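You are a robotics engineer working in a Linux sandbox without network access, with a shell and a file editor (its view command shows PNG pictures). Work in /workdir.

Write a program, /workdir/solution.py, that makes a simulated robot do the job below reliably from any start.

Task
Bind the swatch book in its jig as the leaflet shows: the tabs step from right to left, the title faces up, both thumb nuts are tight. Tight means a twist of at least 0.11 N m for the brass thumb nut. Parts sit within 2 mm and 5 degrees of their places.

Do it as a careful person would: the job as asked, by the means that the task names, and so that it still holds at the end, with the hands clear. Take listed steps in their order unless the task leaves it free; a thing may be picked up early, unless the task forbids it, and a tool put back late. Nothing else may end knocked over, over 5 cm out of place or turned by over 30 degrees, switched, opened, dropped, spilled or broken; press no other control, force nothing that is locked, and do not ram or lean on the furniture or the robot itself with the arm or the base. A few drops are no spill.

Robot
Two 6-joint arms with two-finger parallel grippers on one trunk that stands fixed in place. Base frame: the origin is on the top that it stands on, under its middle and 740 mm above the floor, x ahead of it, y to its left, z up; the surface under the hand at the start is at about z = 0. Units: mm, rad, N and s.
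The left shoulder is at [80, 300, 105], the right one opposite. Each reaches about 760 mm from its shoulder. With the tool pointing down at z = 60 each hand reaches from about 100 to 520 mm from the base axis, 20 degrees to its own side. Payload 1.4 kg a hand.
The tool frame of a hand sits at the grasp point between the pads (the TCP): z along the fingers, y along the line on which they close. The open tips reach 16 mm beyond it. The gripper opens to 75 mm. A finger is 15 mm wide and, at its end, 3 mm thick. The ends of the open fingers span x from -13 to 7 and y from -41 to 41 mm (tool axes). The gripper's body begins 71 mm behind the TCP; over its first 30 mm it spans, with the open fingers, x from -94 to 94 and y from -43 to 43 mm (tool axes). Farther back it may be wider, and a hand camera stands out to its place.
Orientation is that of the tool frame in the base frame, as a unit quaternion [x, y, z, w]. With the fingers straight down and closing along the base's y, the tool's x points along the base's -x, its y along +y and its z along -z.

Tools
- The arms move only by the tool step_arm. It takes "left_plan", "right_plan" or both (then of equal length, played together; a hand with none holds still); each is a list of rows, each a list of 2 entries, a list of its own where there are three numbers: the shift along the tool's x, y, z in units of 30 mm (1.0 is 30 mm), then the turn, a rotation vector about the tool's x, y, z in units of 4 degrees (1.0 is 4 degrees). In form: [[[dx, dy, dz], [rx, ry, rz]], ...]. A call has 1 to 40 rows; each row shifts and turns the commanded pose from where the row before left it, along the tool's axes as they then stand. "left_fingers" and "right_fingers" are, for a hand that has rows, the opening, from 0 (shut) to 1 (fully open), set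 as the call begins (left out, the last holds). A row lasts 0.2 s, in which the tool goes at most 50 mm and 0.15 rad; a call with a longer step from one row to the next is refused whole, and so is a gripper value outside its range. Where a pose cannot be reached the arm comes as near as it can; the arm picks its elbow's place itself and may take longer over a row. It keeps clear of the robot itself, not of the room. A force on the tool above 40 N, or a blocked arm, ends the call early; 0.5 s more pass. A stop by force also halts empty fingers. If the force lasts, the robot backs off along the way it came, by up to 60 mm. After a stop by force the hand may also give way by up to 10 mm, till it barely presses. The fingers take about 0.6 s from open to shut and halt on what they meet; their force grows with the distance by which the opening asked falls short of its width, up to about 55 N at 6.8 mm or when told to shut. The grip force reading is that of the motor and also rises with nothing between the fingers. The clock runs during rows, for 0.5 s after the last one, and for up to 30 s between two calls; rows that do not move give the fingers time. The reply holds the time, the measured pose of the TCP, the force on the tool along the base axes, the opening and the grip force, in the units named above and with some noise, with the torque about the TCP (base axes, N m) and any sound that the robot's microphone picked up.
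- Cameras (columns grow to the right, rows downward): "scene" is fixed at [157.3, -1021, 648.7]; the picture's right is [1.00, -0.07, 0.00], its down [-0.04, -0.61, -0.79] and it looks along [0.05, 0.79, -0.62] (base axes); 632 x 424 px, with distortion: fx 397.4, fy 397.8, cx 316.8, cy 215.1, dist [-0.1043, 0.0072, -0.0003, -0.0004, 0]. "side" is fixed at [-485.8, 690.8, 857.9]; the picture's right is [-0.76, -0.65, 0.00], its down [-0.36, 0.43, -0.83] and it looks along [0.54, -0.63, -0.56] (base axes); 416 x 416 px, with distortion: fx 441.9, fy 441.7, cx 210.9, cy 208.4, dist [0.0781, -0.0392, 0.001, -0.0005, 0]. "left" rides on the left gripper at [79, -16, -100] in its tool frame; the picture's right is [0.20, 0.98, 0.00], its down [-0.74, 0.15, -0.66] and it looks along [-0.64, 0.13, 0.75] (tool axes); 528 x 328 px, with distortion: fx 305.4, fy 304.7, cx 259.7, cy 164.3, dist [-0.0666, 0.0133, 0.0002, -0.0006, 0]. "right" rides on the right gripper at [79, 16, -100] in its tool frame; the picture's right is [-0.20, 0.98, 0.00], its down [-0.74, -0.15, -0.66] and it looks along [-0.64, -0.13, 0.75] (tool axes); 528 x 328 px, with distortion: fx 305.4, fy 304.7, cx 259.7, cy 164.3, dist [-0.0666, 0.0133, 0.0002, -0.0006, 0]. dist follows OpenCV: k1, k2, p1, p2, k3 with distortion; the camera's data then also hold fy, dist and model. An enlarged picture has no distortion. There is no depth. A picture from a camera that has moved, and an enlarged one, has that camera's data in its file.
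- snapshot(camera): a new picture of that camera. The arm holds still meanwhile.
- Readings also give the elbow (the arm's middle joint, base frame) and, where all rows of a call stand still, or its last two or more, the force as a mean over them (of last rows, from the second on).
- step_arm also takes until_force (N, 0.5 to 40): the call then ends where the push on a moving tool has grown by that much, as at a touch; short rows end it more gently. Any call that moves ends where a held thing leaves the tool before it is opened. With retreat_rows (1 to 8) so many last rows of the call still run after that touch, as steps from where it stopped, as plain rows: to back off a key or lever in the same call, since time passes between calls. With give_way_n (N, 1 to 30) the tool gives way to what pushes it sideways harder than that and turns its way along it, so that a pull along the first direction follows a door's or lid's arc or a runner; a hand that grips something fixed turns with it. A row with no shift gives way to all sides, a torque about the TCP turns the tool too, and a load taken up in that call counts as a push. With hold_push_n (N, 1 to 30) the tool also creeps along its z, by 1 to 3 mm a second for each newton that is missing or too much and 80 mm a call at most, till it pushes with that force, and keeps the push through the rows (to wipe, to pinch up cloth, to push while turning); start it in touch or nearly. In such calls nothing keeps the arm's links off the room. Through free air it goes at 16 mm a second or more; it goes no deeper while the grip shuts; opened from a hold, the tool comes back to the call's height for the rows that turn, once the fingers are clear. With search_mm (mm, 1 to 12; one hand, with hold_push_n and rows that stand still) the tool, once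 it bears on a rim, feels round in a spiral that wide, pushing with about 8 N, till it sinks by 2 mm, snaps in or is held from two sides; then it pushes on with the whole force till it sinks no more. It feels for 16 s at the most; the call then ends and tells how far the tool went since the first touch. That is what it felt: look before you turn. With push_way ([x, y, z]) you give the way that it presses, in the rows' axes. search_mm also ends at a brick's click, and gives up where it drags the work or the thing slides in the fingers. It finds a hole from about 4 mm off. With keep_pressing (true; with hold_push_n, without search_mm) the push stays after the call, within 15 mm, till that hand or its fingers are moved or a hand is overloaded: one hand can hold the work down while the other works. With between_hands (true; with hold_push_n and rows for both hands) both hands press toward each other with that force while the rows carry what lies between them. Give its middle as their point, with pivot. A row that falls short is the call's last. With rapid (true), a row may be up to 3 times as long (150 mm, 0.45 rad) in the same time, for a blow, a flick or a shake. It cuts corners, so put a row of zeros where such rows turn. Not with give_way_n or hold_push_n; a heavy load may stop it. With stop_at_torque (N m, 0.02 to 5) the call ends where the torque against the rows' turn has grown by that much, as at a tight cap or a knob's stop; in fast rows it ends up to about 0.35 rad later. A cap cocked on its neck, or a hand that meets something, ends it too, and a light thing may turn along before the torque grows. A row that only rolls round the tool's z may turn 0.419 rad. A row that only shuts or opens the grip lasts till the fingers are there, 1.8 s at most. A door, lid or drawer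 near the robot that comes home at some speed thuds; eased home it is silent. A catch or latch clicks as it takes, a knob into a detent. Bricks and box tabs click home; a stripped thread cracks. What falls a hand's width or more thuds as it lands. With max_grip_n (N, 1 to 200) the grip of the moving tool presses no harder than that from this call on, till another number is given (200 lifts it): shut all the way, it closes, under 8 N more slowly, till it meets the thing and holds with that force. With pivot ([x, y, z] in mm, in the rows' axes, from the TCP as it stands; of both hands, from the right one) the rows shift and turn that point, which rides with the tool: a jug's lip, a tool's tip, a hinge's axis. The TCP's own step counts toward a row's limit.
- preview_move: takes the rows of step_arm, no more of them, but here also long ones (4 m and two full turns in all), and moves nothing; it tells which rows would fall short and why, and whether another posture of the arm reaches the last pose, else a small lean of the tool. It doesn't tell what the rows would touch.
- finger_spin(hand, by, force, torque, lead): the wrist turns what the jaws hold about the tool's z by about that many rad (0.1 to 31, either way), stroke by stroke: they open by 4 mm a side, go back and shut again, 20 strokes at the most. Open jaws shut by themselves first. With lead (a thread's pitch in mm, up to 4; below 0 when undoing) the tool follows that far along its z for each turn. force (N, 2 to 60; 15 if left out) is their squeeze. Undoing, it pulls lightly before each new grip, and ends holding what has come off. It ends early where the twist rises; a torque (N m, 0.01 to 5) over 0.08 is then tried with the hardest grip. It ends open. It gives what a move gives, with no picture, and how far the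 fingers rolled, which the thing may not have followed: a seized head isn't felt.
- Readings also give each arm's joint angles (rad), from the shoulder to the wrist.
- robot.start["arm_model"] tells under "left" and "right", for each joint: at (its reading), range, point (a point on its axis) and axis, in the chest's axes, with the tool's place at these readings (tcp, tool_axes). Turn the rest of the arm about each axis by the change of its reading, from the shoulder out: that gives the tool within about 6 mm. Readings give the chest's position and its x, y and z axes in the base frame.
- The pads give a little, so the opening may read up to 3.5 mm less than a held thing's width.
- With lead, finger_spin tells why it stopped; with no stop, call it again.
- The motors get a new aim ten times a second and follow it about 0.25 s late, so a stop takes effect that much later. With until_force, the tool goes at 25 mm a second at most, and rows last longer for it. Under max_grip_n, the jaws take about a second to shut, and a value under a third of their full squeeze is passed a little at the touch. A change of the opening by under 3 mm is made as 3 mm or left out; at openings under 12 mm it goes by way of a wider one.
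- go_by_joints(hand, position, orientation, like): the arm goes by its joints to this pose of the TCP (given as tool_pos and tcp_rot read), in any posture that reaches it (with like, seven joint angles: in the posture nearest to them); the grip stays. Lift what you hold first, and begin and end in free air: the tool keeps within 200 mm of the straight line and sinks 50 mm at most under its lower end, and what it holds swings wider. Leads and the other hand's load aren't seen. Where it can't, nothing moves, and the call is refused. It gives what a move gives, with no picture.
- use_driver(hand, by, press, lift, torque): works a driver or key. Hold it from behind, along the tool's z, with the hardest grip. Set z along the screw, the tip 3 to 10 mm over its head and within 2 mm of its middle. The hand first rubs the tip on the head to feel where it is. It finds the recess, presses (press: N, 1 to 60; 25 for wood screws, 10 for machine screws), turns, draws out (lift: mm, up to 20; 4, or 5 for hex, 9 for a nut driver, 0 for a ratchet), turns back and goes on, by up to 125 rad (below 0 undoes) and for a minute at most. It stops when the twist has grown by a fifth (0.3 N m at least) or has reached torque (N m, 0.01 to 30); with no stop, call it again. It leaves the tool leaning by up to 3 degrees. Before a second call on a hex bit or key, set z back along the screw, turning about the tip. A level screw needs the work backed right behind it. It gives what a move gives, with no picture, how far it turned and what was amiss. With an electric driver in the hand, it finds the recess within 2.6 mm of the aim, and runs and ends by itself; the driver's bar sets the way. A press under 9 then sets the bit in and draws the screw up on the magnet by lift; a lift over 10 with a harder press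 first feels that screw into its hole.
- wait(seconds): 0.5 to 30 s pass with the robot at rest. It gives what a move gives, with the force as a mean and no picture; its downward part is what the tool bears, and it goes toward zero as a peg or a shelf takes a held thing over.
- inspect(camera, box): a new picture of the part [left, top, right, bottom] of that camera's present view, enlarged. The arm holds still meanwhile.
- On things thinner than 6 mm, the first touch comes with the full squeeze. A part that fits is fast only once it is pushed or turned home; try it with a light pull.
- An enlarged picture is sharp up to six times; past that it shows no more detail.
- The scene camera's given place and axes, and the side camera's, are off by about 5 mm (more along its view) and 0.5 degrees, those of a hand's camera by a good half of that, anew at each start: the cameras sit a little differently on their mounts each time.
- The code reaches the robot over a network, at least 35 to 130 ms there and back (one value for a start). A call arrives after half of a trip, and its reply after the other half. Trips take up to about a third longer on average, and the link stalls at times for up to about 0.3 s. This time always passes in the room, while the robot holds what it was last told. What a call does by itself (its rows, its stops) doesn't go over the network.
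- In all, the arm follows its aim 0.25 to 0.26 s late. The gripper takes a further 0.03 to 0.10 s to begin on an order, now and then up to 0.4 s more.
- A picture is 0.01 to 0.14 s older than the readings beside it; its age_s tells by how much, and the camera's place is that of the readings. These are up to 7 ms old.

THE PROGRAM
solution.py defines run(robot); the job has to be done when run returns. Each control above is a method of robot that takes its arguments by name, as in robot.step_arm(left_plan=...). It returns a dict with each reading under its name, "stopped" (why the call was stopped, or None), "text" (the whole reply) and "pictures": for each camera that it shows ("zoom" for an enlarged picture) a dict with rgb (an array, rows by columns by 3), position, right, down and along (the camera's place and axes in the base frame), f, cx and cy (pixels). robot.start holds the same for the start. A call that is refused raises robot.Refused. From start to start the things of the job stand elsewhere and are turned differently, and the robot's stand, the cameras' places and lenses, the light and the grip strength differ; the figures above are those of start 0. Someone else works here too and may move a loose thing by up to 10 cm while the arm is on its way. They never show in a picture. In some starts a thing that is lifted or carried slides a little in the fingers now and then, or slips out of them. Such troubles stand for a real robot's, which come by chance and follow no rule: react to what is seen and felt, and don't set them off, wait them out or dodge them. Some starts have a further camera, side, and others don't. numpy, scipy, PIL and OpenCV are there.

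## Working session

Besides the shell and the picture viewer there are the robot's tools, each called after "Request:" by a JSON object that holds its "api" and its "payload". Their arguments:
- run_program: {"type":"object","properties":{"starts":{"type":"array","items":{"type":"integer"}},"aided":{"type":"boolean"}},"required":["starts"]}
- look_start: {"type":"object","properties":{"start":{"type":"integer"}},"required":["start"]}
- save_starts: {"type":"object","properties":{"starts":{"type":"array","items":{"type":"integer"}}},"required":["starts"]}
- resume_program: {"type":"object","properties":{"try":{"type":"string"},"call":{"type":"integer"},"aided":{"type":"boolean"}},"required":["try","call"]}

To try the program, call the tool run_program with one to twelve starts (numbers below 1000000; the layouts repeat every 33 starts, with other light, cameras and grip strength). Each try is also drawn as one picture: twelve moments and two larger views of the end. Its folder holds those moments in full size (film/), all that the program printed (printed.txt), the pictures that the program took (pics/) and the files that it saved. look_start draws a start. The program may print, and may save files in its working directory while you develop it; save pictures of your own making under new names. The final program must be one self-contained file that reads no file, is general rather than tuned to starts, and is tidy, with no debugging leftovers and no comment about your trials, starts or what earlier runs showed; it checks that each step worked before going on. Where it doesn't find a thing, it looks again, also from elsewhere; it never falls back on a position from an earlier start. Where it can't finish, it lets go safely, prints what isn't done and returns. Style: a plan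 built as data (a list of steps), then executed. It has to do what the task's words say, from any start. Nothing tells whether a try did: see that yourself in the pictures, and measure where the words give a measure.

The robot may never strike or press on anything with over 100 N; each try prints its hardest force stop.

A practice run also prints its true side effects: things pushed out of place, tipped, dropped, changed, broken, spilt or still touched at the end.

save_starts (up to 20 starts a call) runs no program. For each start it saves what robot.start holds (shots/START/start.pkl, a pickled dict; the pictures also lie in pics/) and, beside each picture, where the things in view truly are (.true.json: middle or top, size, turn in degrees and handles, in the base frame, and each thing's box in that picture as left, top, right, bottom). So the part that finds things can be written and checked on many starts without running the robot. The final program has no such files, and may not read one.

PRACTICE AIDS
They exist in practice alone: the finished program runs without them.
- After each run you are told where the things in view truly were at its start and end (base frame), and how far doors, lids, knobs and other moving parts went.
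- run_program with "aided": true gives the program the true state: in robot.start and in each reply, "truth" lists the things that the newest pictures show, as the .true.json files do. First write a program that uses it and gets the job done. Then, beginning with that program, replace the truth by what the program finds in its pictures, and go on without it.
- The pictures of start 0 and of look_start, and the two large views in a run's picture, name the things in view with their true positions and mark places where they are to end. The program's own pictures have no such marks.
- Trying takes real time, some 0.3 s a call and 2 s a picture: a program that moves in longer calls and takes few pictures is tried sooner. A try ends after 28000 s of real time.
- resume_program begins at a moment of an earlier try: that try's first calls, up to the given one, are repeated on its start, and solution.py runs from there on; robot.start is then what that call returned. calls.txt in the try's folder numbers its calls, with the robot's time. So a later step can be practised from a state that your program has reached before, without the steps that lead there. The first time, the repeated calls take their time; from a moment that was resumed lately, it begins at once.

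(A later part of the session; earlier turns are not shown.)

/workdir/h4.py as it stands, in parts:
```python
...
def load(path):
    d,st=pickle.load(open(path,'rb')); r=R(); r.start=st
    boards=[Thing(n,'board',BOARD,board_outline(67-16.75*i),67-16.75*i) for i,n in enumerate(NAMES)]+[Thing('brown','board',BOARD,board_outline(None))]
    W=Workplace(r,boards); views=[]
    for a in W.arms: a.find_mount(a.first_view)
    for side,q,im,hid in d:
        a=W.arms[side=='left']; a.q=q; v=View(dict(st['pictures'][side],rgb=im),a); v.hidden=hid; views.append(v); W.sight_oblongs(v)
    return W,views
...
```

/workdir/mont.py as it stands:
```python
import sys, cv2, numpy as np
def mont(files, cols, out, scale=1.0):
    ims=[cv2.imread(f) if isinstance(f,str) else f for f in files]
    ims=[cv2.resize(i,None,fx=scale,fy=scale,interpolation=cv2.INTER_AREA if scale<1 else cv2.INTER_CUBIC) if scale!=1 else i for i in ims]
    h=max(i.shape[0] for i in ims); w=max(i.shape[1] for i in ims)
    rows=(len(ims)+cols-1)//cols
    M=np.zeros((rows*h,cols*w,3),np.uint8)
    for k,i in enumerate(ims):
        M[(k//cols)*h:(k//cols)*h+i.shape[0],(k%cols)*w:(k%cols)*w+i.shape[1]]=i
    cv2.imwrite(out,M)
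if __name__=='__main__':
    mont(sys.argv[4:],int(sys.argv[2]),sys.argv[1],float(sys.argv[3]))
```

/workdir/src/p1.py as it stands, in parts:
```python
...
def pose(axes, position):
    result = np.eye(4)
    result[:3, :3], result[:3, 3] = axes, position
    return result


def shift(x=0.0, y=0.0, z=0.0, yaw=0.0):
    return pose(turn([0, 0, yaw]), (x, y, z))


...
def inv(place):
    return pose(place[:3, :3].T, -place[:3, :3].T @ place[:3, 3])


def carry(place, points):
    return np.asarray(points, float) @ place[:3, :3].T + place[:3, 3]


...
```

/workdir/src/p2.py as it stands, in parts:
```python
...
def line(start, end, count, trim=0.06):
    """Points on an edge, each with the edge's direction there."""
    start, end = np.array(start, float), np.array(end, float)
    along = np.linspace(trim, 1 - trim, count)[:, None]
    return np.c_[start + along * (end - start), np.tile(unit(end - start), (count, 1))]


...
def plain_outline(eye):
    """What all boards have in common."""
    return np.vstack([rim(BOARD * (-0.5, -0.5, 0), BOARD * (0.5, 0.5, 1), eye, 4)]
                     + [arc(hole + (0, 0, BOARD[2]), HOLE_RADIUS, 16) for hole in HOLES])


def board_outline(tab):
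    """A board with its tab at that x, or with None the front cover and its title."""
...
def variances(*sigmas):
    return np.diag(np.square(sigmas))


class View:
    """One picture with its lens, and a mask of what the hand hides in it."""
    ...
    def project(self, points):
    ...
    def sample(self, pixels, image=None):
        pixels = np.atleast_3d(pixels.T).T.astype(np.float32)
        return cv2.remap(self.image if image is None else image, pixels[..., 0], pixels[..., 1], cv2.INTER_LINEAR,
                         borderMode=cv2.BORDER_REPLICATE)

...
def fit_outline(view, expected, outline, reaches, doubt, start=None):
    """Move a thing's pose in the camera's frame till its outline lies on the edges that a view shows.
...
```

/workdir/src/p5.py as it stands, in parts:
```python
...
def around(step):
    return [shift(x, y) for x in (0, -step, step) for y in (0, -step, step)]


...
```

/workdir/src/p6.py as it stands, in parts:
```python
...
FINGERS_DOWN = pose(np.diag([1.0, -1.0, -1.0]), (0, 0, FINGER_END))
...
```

Request:
{"api": "run_program", "payload": {"starts": [0]}}

```text
start 0: the program crashed; ended at 630 s after 347 calls; force stops 0; side effects: none; picture: runs/013_start0/film.png
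truly, at the start (base frame, mm): black swatch board middle [169.0, -523.0, 14.0], turned -177.0 degrees; purple swatch board middle [241.0, 141.0, 14.0], turned 169.0 degrees; blue swatch board middle [349.0, -447.0, 14.0], turned 2.0 degrees; teal swatch board middle [415.0, 94.0, 14.0], turned -10.0 degrees; green swatch board middle [169.0, -437.0, 14.0], turned -179.0 degrees; yellow swatch board middle [257.0, 226.0, 14.0], turned 171.0 degrees; orange swatch board middle [350.0, -533.0, 14.0], turned -1.0 degrees; red swatch board middle [221.0, 45.0, 14.0], turned -13.0 degrees; white swatch board middle [171.0, -621.0, 14.0], turned 0.0 degrees; brown front cover middle [433.0, 184.0, 14.0], turned -13.0 degrees; silver washer middle [350.0, 25.0, 14.0], turned -101.0 degrees; silver washer middle [301.0, -613.0, 14.0], turned -89.0 degrees; brass thumb nut middle [517.0, -100.0, 6.0], turned -174.0 degrees; brass thumb nut middle [510.0, -355.0, 6.0], turned -109.0 degrees; back cover middle [264.0, -220.0, 30.0], turned -90.0 degrees; slatted rest middle [328.0, 118.0, 6.0], turned -101.0 degrees
truly, at the end (base frame, mm): black swatch board middle [264.0, -219.0, 12.0], turned -90.0 degrees; purple swatch board middle [264.0, -219.0, 15.0], turned -91.0 degrees; blue swatch board middle [264.0, -220.0, 18.0], turned -90.0 degrees; teal swatch board middle [263.0, -220.0, 21.0], turned -90.0 degrees; green swatch board middle [263.0, -219.0, 24.0], turned -90.0 degrees; yellow swatch board middle [263.0, -219.0, 27.0], turned -90.0 degrees; orange swatch board middle [263.0, -219.0, 30.0], turned -90.0 degrees; red swatch board middle [263.0, -219.0, 33.0], turned -90.0 degrees; white swatch board middle [264.0, -219.0, 36.0], turned -90.0 degrees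; brown front cover middle [270.0, -220.0, 39.0], turned -90.0 degrees; silver washer middle [350.0, 25.0, 14.0], turned -101.0 degrees; silver washer middle [275.0, -616.0, 2.0], turned -32.0 degrees; brass thumb nut middle [517.0, -100.0, 6.0], turned -174.0 degrees; brass thumb nut middle [510.0, -355.0, 6.0], turned -109.0 degrees; slatted rest middle [260.0, -528.0, 6.0], turned -89.0 degrees; green furniture middle [220.0, 675.0, 6.0], turned -2.0 degrees
Traceback (most recent call last):
  File "solution.py", line 1129, in run
    W.bring(s); W.thread(s.seat)
    ~~~~~~~^^^
  File "solution.py", line 1096, in bring
    self.pick(part, route)
    ~~~~~~~~~^^^^^^^^^^^^^
  File "solution.py", line 966, in pick
    arm.go([arm.overhead(arm.tool, arm.tool[2, 3] + 25)], speed=12)
    ~~~~~~^^^^^^^^^^^^^^^^^^^^^^^^^^^^^^^^^^^^^^^^^^^^^^^^^^^^^^^^^
  File "solution.py", line 472, in go
    self.play(commands, **options)
    ~~~~~~~~~^^^^^^^^^^^^^^^^^^^^^
  File "solution.py", line 459, in play
    raise Trouble(f"the {self.side} arm was stopped: {self.reply['stopped']}")
<run_path>.Trouble: the right arm was stopped: stopped in row 5 (right hand): the held thing left the tool; the commanded pose is now the measured one
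```

```bash
cd /workdir; wc -l src/p*.py | tail -1; cut -c1-170 runs/013_start0/log.txt | sed -n '1,62p'; echo ...; tail -9 runs/013_start0/log.txt
```

```text
 1102 total
0 [True, True]
0 round nut0 [ 522.75 -362.08   -5.73] 0.93 52 [ 519.92 -359.91    0.92]
0 round nut1 [ 533.43 -102.79   -5.46] 0.86 48 [ 529.47 -103.25    1.59]
0 round washer0 [ 308.69 -622.97   13.03] 1.0 60 [ 306.59 -621.91   16.45]
0 round washer1 [359.84  23.44   7.03] 1.0 60 [359.    22.37   8.97]
0 []
0 route black [ 179.12 -530.94   12.04    0.01   -0.03 -177.57] right [13.  0.  0.  0.  0.  0.] None t 81.5
0   track black [ 3.9   3.36  1.13  0.14 -1.07 -0.16] 0.97 108 s6 sd [5.62 5.35 3.  ] [0.2  0.07 0.36] True
1   track black [-0.72  0.62 -0.26  0.14 -0.13  0.32] 0.98 119 s6 sd [0.82 0.98 0.78] [0.12 0.05 0.19] True
2   track black [ 0.02  0.42  0.12  0.06  0.01 -0.04] 0.99 117 s1 sd [0.43 0.47 0.41] [0.13 0.05 0.18] True
3   down [ 0.18 -0.09  0.79] [-1.4, 0.2, 2.4] [ 178.91 -531.41   12.01]
3   gap 42.8
3   hold [ 0.   -0.06 -0.29  0.01 -0.04  0.35] 0.94 81 42.8
4   track jig [-2.64  1.35  1.12  0.18  0.07  0.47] 0.51 36 s1 sd [3.39 3.46 1.62] [0.44 0.48 0.97] False
5   hold [ 0.02 -0.03  0.06  0.09 -0.02  0.01] 0.93 80 42.8
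6   track jig [-3.71 -6.03 -3.07 -1.01  0.53 -0.08] 1.00 42 s4 sd [5.04 5.42 3.66] [0.45 0.64 1.48] True
7   settle [-1.16  0.28 -1.16  0.52] 54.91
7   settle [-0.61 -0.19 -0.61  0.38] 55.49
7   settle [-0.53  0.14 -0.53 -0.18] 55.18
7   hold [ 0.05  0.02 -0.06 -0.29 -0.01 -0.03] 0.92 78 42.8
8   track jig [-0.29  0.23  0.25  0.06  0.1   0.06] 0.61 19 s0 sd [0.86 1.01 1.68] [0.43 0.23 1.12] False
9   seen [-0.47  0.19 -0.48 -0.18] 55.12
9   lower 9.12 [-0.77 -0.36  4.39] [-0.4, -1.8, 7.9]
9   hold [-0.07  0.    0.02  0.31  0.33  0.02] 0.94 80 42.8
10   track jig [-0.37  1.7   0.5   0.2   0.17  0.05] 1.00 72 s3 sd [0.99 1.2  1.66] [0.22 0.32 0.7 ] True
11   settle [-1.23  1.91 -1.24  1.96] 53.7
11   settle [0.04 0.07 0.04 0.1 ] 55.21
11   hold [-0.04  0.   -0.08  0.04  0.01 -0.03] 0.91 77 42.8
12   track jig [-0.28  1.87 -0.58  0.61  0.2   0.07] 1.00 28 s6 sd [0.74 0.85 0.95] [0.35 0.18 0.82] True
13   seen [ 0.09 -0.9   0.09 -1.02] 55.75
13   settle [-0.02  0.41 -0.02  0.01] 54.24
13   hold [ 0.05 -0.01  0.07  0.05 -0.06  0.01] 0.93 80 42.8
14   track jig [-0.36  0.48  0.14  0.11  0.06  0.03] 0.90 27 s1 sd [0.53 0.54 0.85] [0.34 0.18 0.82] True
15   seen [ 0.23  0.2   0.23 -0.22] 54.25
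15   lower 8.25 [ 0.26 -0.12  1.63] [-0.5, -0.6, 1.9]
15   hold [ 0.02  0.05 -0.05 -0.25 -0.05 -0.02] 0.91 77 42.8
16   rel [-1.02 -0.64 -1.02 -0.5 ] 0.96 [-0.1, 0.9, 2.5]
16   track black [-0.88 -0.52  0.06 -0.12  0.26  0.15] 0.91 101 s0 sd [5.19 5.36 1.35] [0.19 0.06 0.31] True
17   seated True [-0.86 -0.52  0.03 -0.12  0.24  0.15]
17 route purple [251.61 135.51  12.02  -0.     0.03 168.38] right [-13.   0.   0.   0.   0. 180.] None t 131.8
17   track purple [-0.83 -0.51  5.61 -0.61 -0.3   0.  ] 0.94 112 s5 sd [3.88 2.56 3.21] [0.19 0.05 0.31] True
18   track purple [ 1.7   0.95 -1.04  0.05 -0.31  0.05] 0.95 122 s6 sd [1.05 0.99 1.11] [0.13 0.05 0.17] True
19   track purple [ 0.14  0.28  0.12 -0.06 -0.03 -0.02] 0.96 123 s1 sd [0.53 0.42 0.56] [0.13 0.04 0.15] True
20   down [0.94 3.05 6.81] [3.4, 7.4, 1.1] [251.62 134.99  12.01]
20   gap 43.2
20   hold [ 0.71 -0.13  2.8  -1.26 -0.26 -0.03] 0.99 83 43.2
21   track jig [ 2.66 -1.53 -2.34 -0.59 -0.46 -0.43] 0.93 74 s5 sd [1.84 2.64 2.09] [0.31 0.15 0.53] True
22   settle [-0.1  -0.21 -0.11 -0.56] 54.14
22   hold [-0.01  0.03  0.03  0.07  0.    0.04] 0.95 80 43.2
23   track jig [-0.15  0.89 -0.72  0.23 -0.02  0.21] 0.76 45 s5 sd [0.71 0.91 0.82] [0.14 0.09 0.24] True
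24   seen [ 0.03 -0.66  0.03 -1.21] 54.86
24   settle [-0.02  1.08 -0.02  1.16] 55.45
24   settle [-0.69 -0.71 -0.69 -0.69] 54.4
24   settle [ 0.27 -0.52  0.27 -0.55] 54.52
24   hold [ 0.01 -0.03 -0.04 -0.03  0.   -0.04] 0.96 81 43.2
25   track jig [ 0.63  0.4  -0.02  0.02 -0.06  0.11] 0.81 48 s6 sd [0.38 0.52 0.42] [0.14 0.08 0.22] True
26   seen [-0.03 -0.69 -0.03 -0.93] 54.54
26   settle [ 0.75  0.08  0.75 -0.07] 55.57
26   hold [ 0.    0.01  0.01 -0.01 -0.    0.02] 0.94 79 43.2
27   track jig [ 0.36  0.2  -0.16  0.01 -0.05  0.08] 0.76 44 s3 sd [0.34 0.46 0.36] [0.14 0.08 0.21] True
28   seen [ 0.61  0.03  0.61 -0.2 ] 55.69
28   lower 9.69 [ 0.54  0.02 -0.19] [1.0, -1.7, 2.4]
...
129   rel [-0.22  0.09 -0.22 -0.51] 0.41 [-1.3, 0.8, 3.1]
129   track brown [-1.39  0.55 -3.64 -0.89  0.25 -0.52] 0.85 114 s10 sd [1.23 1.24 1.37] [0.21 0.08 0.35] True
130   seated True [-0.75  0.58 -1.83 -0.56  0.2  -0.51]
130 route washer0 [ 313.33 -619.16   11.98   -0.     -0.     -0.13] right [0. 0. 0. 0. 0. 0.] None t 613.4
130   track washer0 [-7.05 -3.58  1.64 -0.25  0.02 -1.76] 1.00 60 s3 sd [4.7  3.68 2.44] [0.14 0.33 0.69] True
131   track washer0 [ 0.7   0.77 -0.13 -0.01  0.14 -0.02] 1.00 60 s1 sd [0.93 0.95 1.11] [0.18 0.32 0.54] True
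132   track washer0 [ 0.37  0.01  0.49 -0.06  0.04  1.55] 1.00 60 s1 sd [0.52 0.57 0.73] [0.12 0.27 0.41] True
133   down [-1.03 -0.61 -2.99] [-0.2, -1.8, 2.8] [ 309.42 -621.34   12.  ]
133   gap 20.0
```

```bash
cd /workdir; grep -E "route|down|set |lower|rel|gap|seated" runs/013_start0/log.txt | cut -c1-150; grep "track jig" runs/013_start0/log.txt | awk -F']' '{print $2}' | awk '{printf "%s/%s ",$1,$2}'; grep -c settle runs/013_start0/log.txt
```

```text
0 route black [ 179.12 -530.94   12.04    0.01   -0.03 -177.57] right [13.  0.  0.  0.  0.  0.] None t 81.5
3   down [ 0.18 -0.09  0.79] [-1.4, 0.2, 2.4] [ 178.91 -531.41   12.01]
3   gap 42.8
9   lower 9.12 [-0.77 -0.36  4.39] [-0.4, -1.8, 7.9]
15   lower 8.25 [ 0.26 -0.12  1.63] [-0.5, -0.6, 1.9]
16   rel [-1.02 -0.64 -1.02 -0.5 ] 0.96 [-0.1, 0.9, 2.5]
17   seated True [-0.86 -0.52  0.03 -0.12  0.24  0.15]
17 route purple [251.61 135.51  12.02  -0.     0.03 168.38] right [-13.   0.   0.   0.   0. 180.] None t 131.8
20   down [0.94 3.05 6.81] [3.4, 7.4, 1.1] [251.62 134.99  12.01]
20   gap 43.2
28   lower 9.69 [ 0.54  0.02 -0.19] [1.0, -1.7, 2.4]
29   rel [-1.36 -0.28 -1.36  0.04] 1.43 [-0.1, 0.0, 3.7]
30   seated True [-2.15 -0.34  0.91 -0.02  0.16 -0.23]
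30 route blue [ 359.44 -445.61   11.99    0.02   -0.      1.46] right [-13.   0.   0.   0.   0. 180.] None t 177.4
33   down [-0.98 -0.55  0.7 ] [-0.4, 0.0, 3.0] [ 359.29 -446.16   12.  ]
33   gap 42.8
39   lower 9.4 [ 0.09 -0.2  -0.04] [0.5, -0.8, 2.9]
40   rel [-0.75 -0.49 -0.75 -0.36] 0.95 [0.9, 0.0, 2.5]
41   seated True [-0.5   0.35  0.86 -0.22 -0.03 -0.21]
41 route teal [428.6   98.34  11.94  -0.08   0.01 -10.55] left [-13.   0.   0.   0.   0. 180.] [128. -76.  30.] t 65.7
44   down [ 0.26 -2.2   0.01] [-0.2, 0.6, 1.7] [428.43  98.42  11.97]
44   gap 42.8
45   set [ 1.43  2.81 -5.18] [-0.9, 0.1, 6.9]
45 route teal [125.23 -74.13   0.     0.     0.    30.15] right [-13.   0.   0.   0.   0. 180.] None t 221.1
48   down [ 0.04  0.53 -1.16] [0.4, -0.4, 8.7] [124.03 -70.28   0.03]
48   gap 42.8
54   lower 9.11 [0.06 0.18 0.31] [0.4, -0.7, 2.3]
55   rel [ 0.28 -1.81  0.28 -1.61] -0.02 [1.5, -0.5, 2.9]
56   seated True [ 0.43  0.37 -0.64  0.07 -0.22  0.06]
56 route green [ 178.74 -447.75   11.95    0.      0.01 -179.54] right [25.  0.  0.  0.  0.  0.] None t 300.4
59   down [0.47 0.74 2.56] [-2.0, 0.0, 3.4] [ 178.47 -448.     11.98]
59   gap 43.2
65   lower 8.95 [ 0.07 -0.3  -0.43] [0.0, -1.0, 2.5]
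66   rel [-0.24 -0.27 -0.24 -0.33] 0.45 [0.0, 1.1, 3.7]
67   seated True [ 0.21 -0.26  1.06 -0.05  0.33 -0.4 ]
67 route yellow [267.69 219.18  12.     0.02   0.08 170.45] left [13.  0.  0.  0.  0.  0.] [ 128.  -76. -150.] t 252.2
69   down [-1.2   0.27  1.37] [0.0, 1.6, 3.4] [267.67 218.99  12.  ]
69   gap 42.8
70   set [ 2.27 -2.48 -7.07] [0.7, -0.6, 5.9]
70 route yellow [ 127.24  -79.74    0.     -0.     -0.   -151.04] right [13.  0.  0.  0.  0.  0.] None t 346.7
74   down [ 0.3   0.45 -1.67] [1.9, -2.3, 6.7] [126.32 -81.28   0.01]
74   gap 42.8
80   lower 9.67 [-0.27 -1.14  1.69] [-0.5, -0.4, 3.6]
81   rel [-0.   -2.79 -0.   -2.65] 0.28 [0.8, -1.6, 3.4]
82   seated True [ 0.36 -1.27 -0.49 -0.14 -0.59  0.09]
82 route orange [ 360.91 -532.93   11.85    0.1    -0.01   -1.44] right [ 13.   0.   0.   0.   0. 180.] None t 414.1
86   down [-0.23 -0.35  0.11] [-0.6, -1.9, 2.9] [ 360.69 -533.15   11.96]
86   gap 42.8
92   lower 9.3 [ 0.43 -0.12  0.42] [0.1, -0.8, 1.7]
93   rel [ 0.05 -1.91  0.05 -1.53] 0.44 [0.8, 0.2, 5.3]
94   seated True [-0.01 -0.06  0.76 -0.14  0.42  0.51]
94 route red [234.4   49.31  12.    -0.01   0.   -13.43] right [13.  0.  0.  0.  0.  0.] None t 459.3
97   down [ 0.4  -0.54 -1.36] [0.7, 0.8, 3.7] [233.95  49.1   12.01]
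97   gap 42.8
103   lower 9.34 [ 0.02 -0.3   0.52] [-0.2, -1.5, 2.5]
104   rel [-0.03 -0.62 -0.03 -0.7 ] 1.04 [-1.1, 1.0, 2.2]
105   seated True [ 0.54  0.16  0.11 -0.07 -0.59  0.23]
105 route white [ 179.71 -620.7    12.      0.05   -0.01   -0.61] right [-13.   0.   0.   0.   0. 180.] None t 499.4
107   down [-0.48 -0.94  1.1 ] [-0.6, -0.3, 2.8] [ 179.89 -620.42   12.01]
107   gap 42.8
115   lower 8.09 [0.44 0.02 0.49] [0.2, -1.9, 1.8]
116   rel [0.08 0.63 0.08 0.37] 0.44 [0.8, 1.6, 3.9]
117   seated True [-0.49  1.49  0.3  -0.51  0.8  -0.15]
117 route brown [445.65 183.01  12.01  -0.04   0.   -13.73] left [-13.   0.   0.   0.   0. 180.] [ 128.  -76. -150.] t 374.1
120   down [-0.74  0.11  0.58] [0.6, 0.4, 2.4] [444.79 183.59  11.99]
120   gap 43.2
121   set [-2.38  1.8  -8.77] [-1.5, -6.4, 11.8]
121 route brown [ 126.88  -78.84    0.     -0.     -0.   -150.04] right [13.  0.  0.  0.  0.  0.] None t 549.8
124   down [-0.53  0.01 -3.41] [-0.4, 0.5, 8.1] [124.25 -80.96  -0.  ]
124   gap 42.8
128   lower 8.41 [0.66 1.02 1.46] [0.5, -1.6, 2.5]
129   rel [-0.22  0.09 -0.22 -0.51] 0.41 [-1.3, 0.8, 3.1]
130   seated True [-0.75  0.58 -1.83 -0.56  0.2  -0.51]
130 route washer0 [ 313.33 -619.16   11.98   -0.     -0.     -0.13] right [0. 0. 0. 0. 0. 0.] None t 613.4
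133   down [-1.03 -0.61 -2.99] [-0.2, -1.8, 2.8] [ 309.42 -621.34   12.  ]
133   gap 20.0
0.51/36 1.00/42 0.61/19 1.00/72 1.00/28 0.90/27 0.93/74 0.76/45 0.81/48 0.76/44 0.97/76 0.82/45 0.82/45 0.93/70 0.65/35 0.67/36 0.88/56 0.88/37 0.84/36 0.79/41 0.83/25 0.78/25 0.94/50 0.94/33 0.92/33 0.91/43 0.94/30 0.91/29 0.89/50 0.95/37 0.97/36 0.97/37 0.90/28 0.97/30 46
```

```bash
cd /workdir/runs/013_start0; python3 ../../mont.py ../../v/m.png 3 0.75 d004* d006* d008* d010* d021* d023* $(ls d1[12]*_jig* | tail -3)
```

```text
(no output)
```

View /workdir/v/m.png

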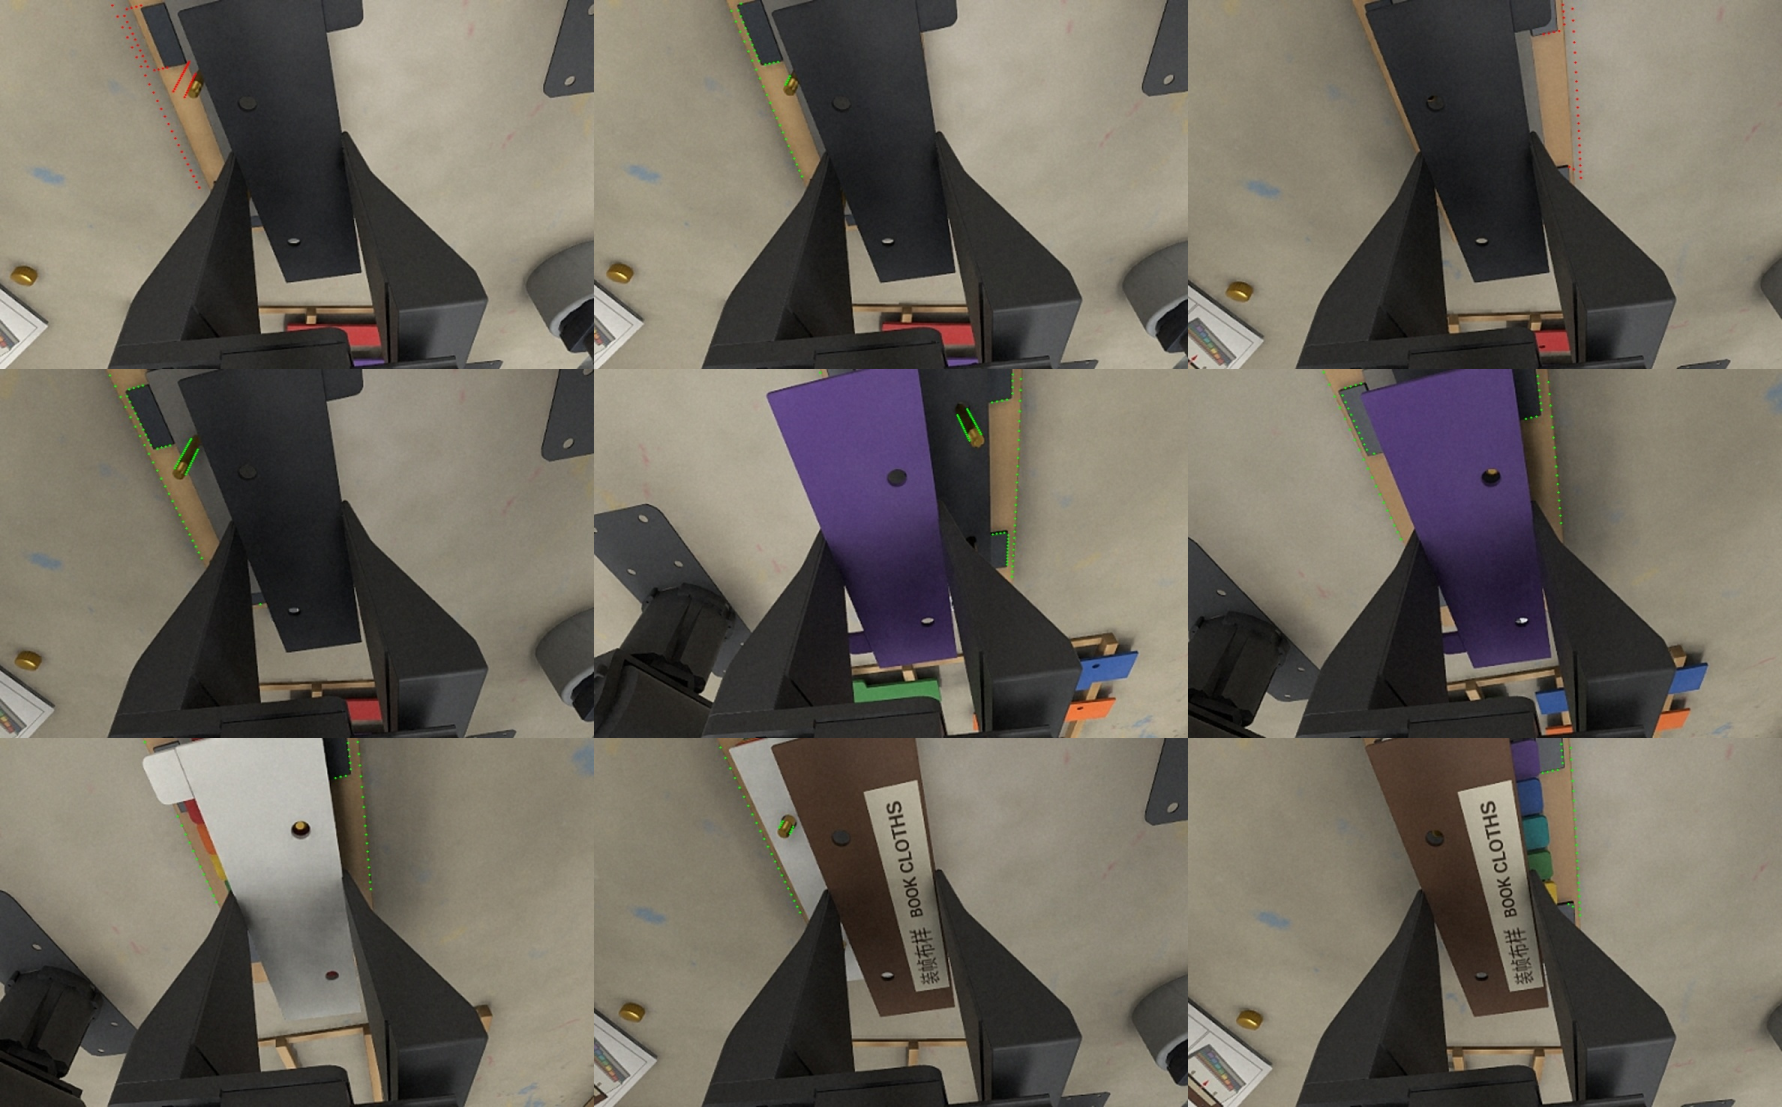

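```bash
cd /workdir; grep -A9 -E "route (teal|yellow|brown) \[ ?12" runs/013_start0/log.txt | grep -v jig | cut -c1-150; grep -A2 "down" runs/013_start0/log.txt | grep -E "down|hold" | cut -c1-70 | paste - - | cut -c1-140
```

```text
45 route teal [125.23 -74.13   0.     0.     0.    30.15] right [-13.   0.   0.   0.   0. 180.] None t 221.1
45   track teal [-2.69  4.93  2.2   0.28  1.08 -0.41] 0.97 116 s17 sd [4.85 4.68 1.51] [0.19 0.05 0.29] True
46   track teal [ 0.81  0.11  0.91  0.33 -0.01 -0.05] 0.97 115 s3 sd [0.91 0.83 0.72] [0.15 0.05 0.2 ] True
47   track teal [-0.17 -0.28  0.13  0.07  0.08 -0.02] 0.98 119 s1 sd [0.49 0.44 0.4 ] [0.14 0.05 0.17] True
48   down [ 0.04  0.53 -1.16] [0.4, -0.4, 8.7] [124.03 -70.28   0.03]
48   gap 42.8
48   hold [-0.88 -0.15 -0.01  0.48 -0.14 -0.4 ] 0.97 77 42.8
50   settle [1.02 1.44 1.02 0.94] 54.97
50   settle [0.26 0.18 0.26 0.19] 54.76
--
70 route yellow [ 127.24  -79.74    0.     -0.     -0.   -151.04] right [13.  0.  0.  0.  0.  0.] None t 346.7
70   track yellow [ 3.88 -0.7   2.25 -0.5  -0.56  0.27] 0.97 110 s8 sd [4.73 4.61 1.53] [0.19 0.06 0.3 ] True
71   track yellow [-1.85 -0.97  1.09 -0.43  0.19 -0.1 ] 0.97 112 s6 sd [0.93 0.84 0.73] [0.16 0.05 0.19] True
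72   track yellow [ 0.07  0.14  0.13 -0.16 -0.03  0.02] 0.98 115 s1 sd [0.49 0.44 0.39] [0.14 0.05 0.17] True
73   track yellow [ 0.38  0.26 -0.12 -0.06 -0.07  0.02] 1.00 115 s1 sd [0.45 0.4  0.35] [0.13 0.05 0.16] True
74   down [ 0.3   0.45 -1.67] [1.9, -2.3, 6.7] [126.32 -81.28   0.01]
74   gap 42.8
74   hold [ 0.72  0.08  0.59  0.32 -0.14 -0.31] 0.99 81 42.8
76   settle [-0.92  0.32 -0.92  0.34] 55.0
--
121 route brown [ 126.88  -78.84    0.     -0.     -0.   -150.04] right [13.  0.  0.  0.  0.  0.] None t 549.8
121   track brown [ 5.64 -0.12 -0.57 -0.03 -0.49  0.32] 0.91 122 s2 sd [4.71 4.62 1.5 ] [0.19 0.06 0.32] True
122   track brown [-1.34 -0.07  1.18 -0.42  0.26  0.03] 0.94 129 s5 sd [0.93 0.85 0.74] [0.14 0.05 0.21] True
123   track brown [-0.43 -0.19  0.11 -0.13  0.07 -0.01] 0.91 124 s1 sd [0.49 0.43 0.39] [0.14 0.05 0.19] True
124   down [-0.53  0.01 -3.41] [-0.4, 0.5, 8.1] [124.25 -80.96  -0.  ]
124   gap 42.8
124   hold [-0.75  0.65  0.57 -0.36  0.5   0.63] 0.92 98 42.8
126   settle [-0.05  1.46 -0.05  1.07] 54.52
126   settle [ 0.37  0.04  0.37 -0.1 ] 54.61
3   down [ 0.18 -0.09  0.79] [-1.4, 0.2, 2.4] [ 178.91 -531.41   12.01	3   hold [ 0.   -0.06 -0.29  0.01 -0.04  0.35] 0.94 81 42.8
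20   down [0.94 3.05 6.81] [3.4, 7.4, 1.1] [251.62 134.99  12.01]	20   hold [ 0.71 -0.13  2.8  -1.26 -0.26 -0.03] 0.99 83 43.2
33   down [-0.98 -0.55  0.7 ] [-0.4, 0.0, 3.0] [ 359.29 -446.16   12. 	33   hold [-0.6  -0.04 -0.03  0.27  0.42  0.3 ] 0.99 78 42.8
44   down [ 0.26 -2.2   0.01] [-0.2, 0.6, 1.7] [428.43  98.42  11.97]	44   hold [-1.11  0.06  0.12  0.53  0.37  0.26] 0.96 79 42.8
48   down [ 0.04  0.53 -1.16] [0.4, -0.4, 8.7] [124.03 -70.28   0.03]	48   hold [-0.88 -0.15 -0.01  0.48 -0.14 -0.4 ] 0.97 77 42.8
59   down [0.47 0.74 2.56] [-2.0, 0.0, 3.4] [ 178.47 -448.     11.98]	59   hold [ 1.11  0.1   0.68  0.42 -0.1  -0.17] 0.99 88 43.2
69   down [-1.2   0.27  1.37] [0.0, 1.6, 3.4] [267.67 218.99  12.  ]	69   hold [ 0.12  0.04  0.13 -0.43 -0.32 -0.21] 0.99 77 42.8
74   down [ 0.3   0.45 -1.67] [1.9, -2.3, 6.7] [126.32 -81.28   0.01]	74   hold [ 0.72  0.08  0.59  0.32 -0.14 -0.31] 0.99 81 42.8
86   down [-0.23 -0.35  0.11] [-0.6, -1.9, 2.9] [ 360.69 -533.15   11.	86   hold [-0.4  -0.1   0.69 -0.45  0.14  0.12] 0.96 79 42.8
97   down [ 0.4  -0.54 -1.36] [0.7, 0.8, 3.7] [233.95  49.1   12.01]	97   hold [-0.29 -0.07  0.49 -0.12  0.27  0.37] 0.99 83 42.8
107   down [-0.48 -0.94  1.1 ] [-0.6, -0.3, 2.8] [ 179.89 -620.42   12	107   hold [-0.42 -0.02  0.55  0.09  0.02  0.19] 0.96 85 42.8
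120   down [-0.74  0.11  0.58] [0.6, 0.4, 2.4] [444.79 183.59  11.99]	120   hold [-0.58  0.67  1.08 -0.29  0.23 -0.43] 0.86 91 43.2
124   down [-0.53  0.01 -3.41] [-0.4, 0.5, 8.1] [124.25 -80.96  -0.  ]	124   hold [-0.75  0.65  0.57 -0.36  0.5   0.63] 0.92 98 42.8
133   down [-1.03 -0.61 -2.99] [-0.2, -1.8, 2.8] [ 309.42 -621.34   12	
```

```bash
cd /workdir/runs/013_start0; ls pics | wc -l; python3 - <<'E'
import cv2,sys,glob
sys.path.insert(0,'/workdir')
from mont import mont
ims=[cv2.resize(cv2.imread(glob.glob(f'd{k:03d}_*')[0])[150:290,270:530],None,fx=2.4,fy=2.4,interpolation=cv2.INTER_CUBIC) for k in (20,48,74,97,124,120)]
mont(ims,3,'/workdir/v/m.png')
E
grep -n -B3 -A3 "549\.\|55[0-9]\.[0-9] s\|56[0-9]\.[0-9]" calls.txt | head -30 | cut -c1-200
```

```text
246
300-300 541.7 s step_arm
301-301 543.3 s step_arm
302-302 543.4 s snapshot
303:303 549.8 s step_arm
304:304 553.0 s step_arm
305:305 553.1 s snapshot
306:306 555.5 s step_arm
307:307 555.6 s snapshot
308:308 559.1 s step_arm
309:309 559.2 s snapshot
310:310 560.5 s step_arm
311:311 562.3 s step_arm
312:312 563.9 s step_arm
313:313 564.0 s snapshot
314:314 569.8 s step_arm
315-315 571.5 s step_arm
316-316 573.2 s step_arm
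317-317 575.2 s step_arm
```

View /workdir/v/m.png

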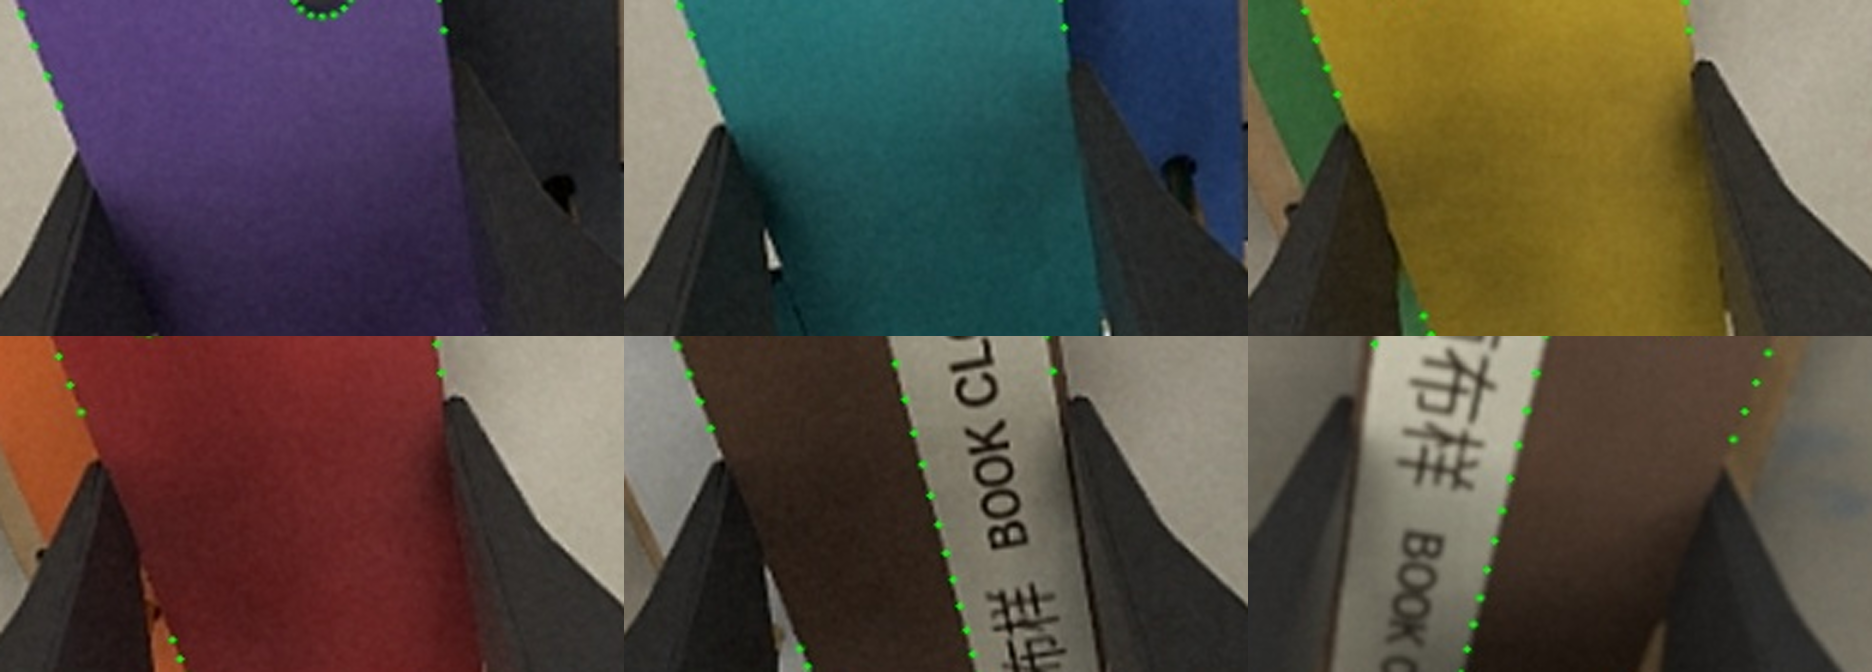

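```bash
cd /workdir; ls runs/013_start0/pics | tail -32 | grep png | tr '\n' ' '; cat > h6.py <<'E'
from h4 import *
class A: q=0
for f in sorted(glob.glob('runs/013_start0/pics/*.png'))[-16:-3]:
    j=json.load(open(f[:-4]+'.json')); j=j.get('camera',j) if isinstance(j.get('camera'),dict) else j
    v=View(dict(j,rgb=cv2.imread(f)[...,::-1]),A)
    def body(eye):
        b=plain_outline(eye); return b[(b[:,1]>-21.9)|(np.abs(b[:,0])>58)]
    best=None
    side='left' if 'left' in f else 'right'
    mount=pose(np.c_[[.2,.98,0],[-.74,.15,-.66],[-.64,.13,.75]] if side=='left' else np.c_[[-.2,.98,0],[-.74,-.15,-.66],[-.64,-.13,.75]],(79,-16 if side=='left' else 16,-100))
    mount[:3,:3]=Rotation.from_matrix(mount[:3,:3]).as_matrix()
    for h in (0,10,45):
      for x,yaw in ((13,0),(-13,np.pi)):
        e=inv(shift(x,0,h,yaw)@FINGERS_DOWN@mount)
        for st in around(5):
            fit=fit_outline(v,e,board_outline(None),(5,2.5,1),variances(5,5,5,.03,.03,.03),e@st)
            if best is None or fit.count>best.count: best=fit
    fit=fit_outline(v,best.place,body,(.7,.5),variances(2,2,3,.03,.03,.03))
    out=[]
    for a,b,n in (((-50,-3,3),(50,-3,3),(0,1,0)),((-50,-21.5,3),(50,-21.5,3),(0,1,0)),((56,-19,3),(56,-5,3),(1,0,0)),((-56,-19,3),(-56,-5,3),(1,0,0))):
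        P=line(a,b,30)[:,:3]; ts=np.arange(-2.5,2.51,.05)
        prof=v.sample(v.project(carry(fit.place,P[:,None]+ts[None,:,None]*np.array(n)))).sum(2)
        g=np.abs(np.gradient(cv2.GaussianBlur(prof,(15,1),3),axis=1)); out.append(np.median(ts[g.argmax(1)]))
    print(f[-16:],best.count,'%.2f'%fit.share,fit.change[:3],np.round(out,2))
E
python3 h6.py
```

```text
340_right.png 344_right.png 348_left.png 350_left.png 352_left.png 356_left.png 364_right.png 366_right.png 368_right.png 373_right.png 376_right.png 378_right.png 382_right.png 385_zoom.png 387_zoom.png 389_zoom.png cs/340_right.png 96 0.84 [-0.06  0.    0.03] [ 0.05 -0.1   0.8   0.22]
cs/344_right.png 74 0.57 [-0.45  0.2  -0.44] [-0.1  -0.35 -1.53 -0.2 ]
ics/348_left.png 115 0.98 [-1.06 -0.69  2.03] [ 0.65  0.75 -0.3   0.95]
ics/350_left.png 115 0.96 [-1.25 -0.7   2.07] [ 0.7   0.87 -0.25  1.05]
ics/352_left.png 116 0.99 [-1.29 -0.7   2.07] [ 0.7  0.9 -0.1  1.1]
ics/356_left.png 113 0.88 [-1.37 -0.79  1.81] [ 0.75  0.92 -0.13  1.1 ]
cs/364_right.png 124 0.98 [ 1.05 -0.47  1.61] [ 0.32  0.62 -0.83  0.17]
cs/366_right.png 127 0.98 [ 0.66 -0.41  1.02] [ 0.35  0.5  -0.98  0.4 ]
cs/368_right.png 124 0.98 [ 0.74 -0.47  1.18] [ 0.4   0.6  -0.95  0.37]
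cs/373_right.png 123 0.89 [ 0.16 -0.18  0.18] [ 0.27  0.1  -1.05 -0.05]
cs/376_right.png 118 0.88 [ 0.35 -0.36  0.64] [ 0.37  0.4  -1.05  0.15]
cs/378_right.png 116 0.94 [ 0.99 -0.65  1.54] [ 0.55  0.75 -1.05  0.27]
cs/382_right.png 110 0.89 [ 1.93 -0.97  2.96] [ 0.57  0.9  -1.    0.3 ]
```

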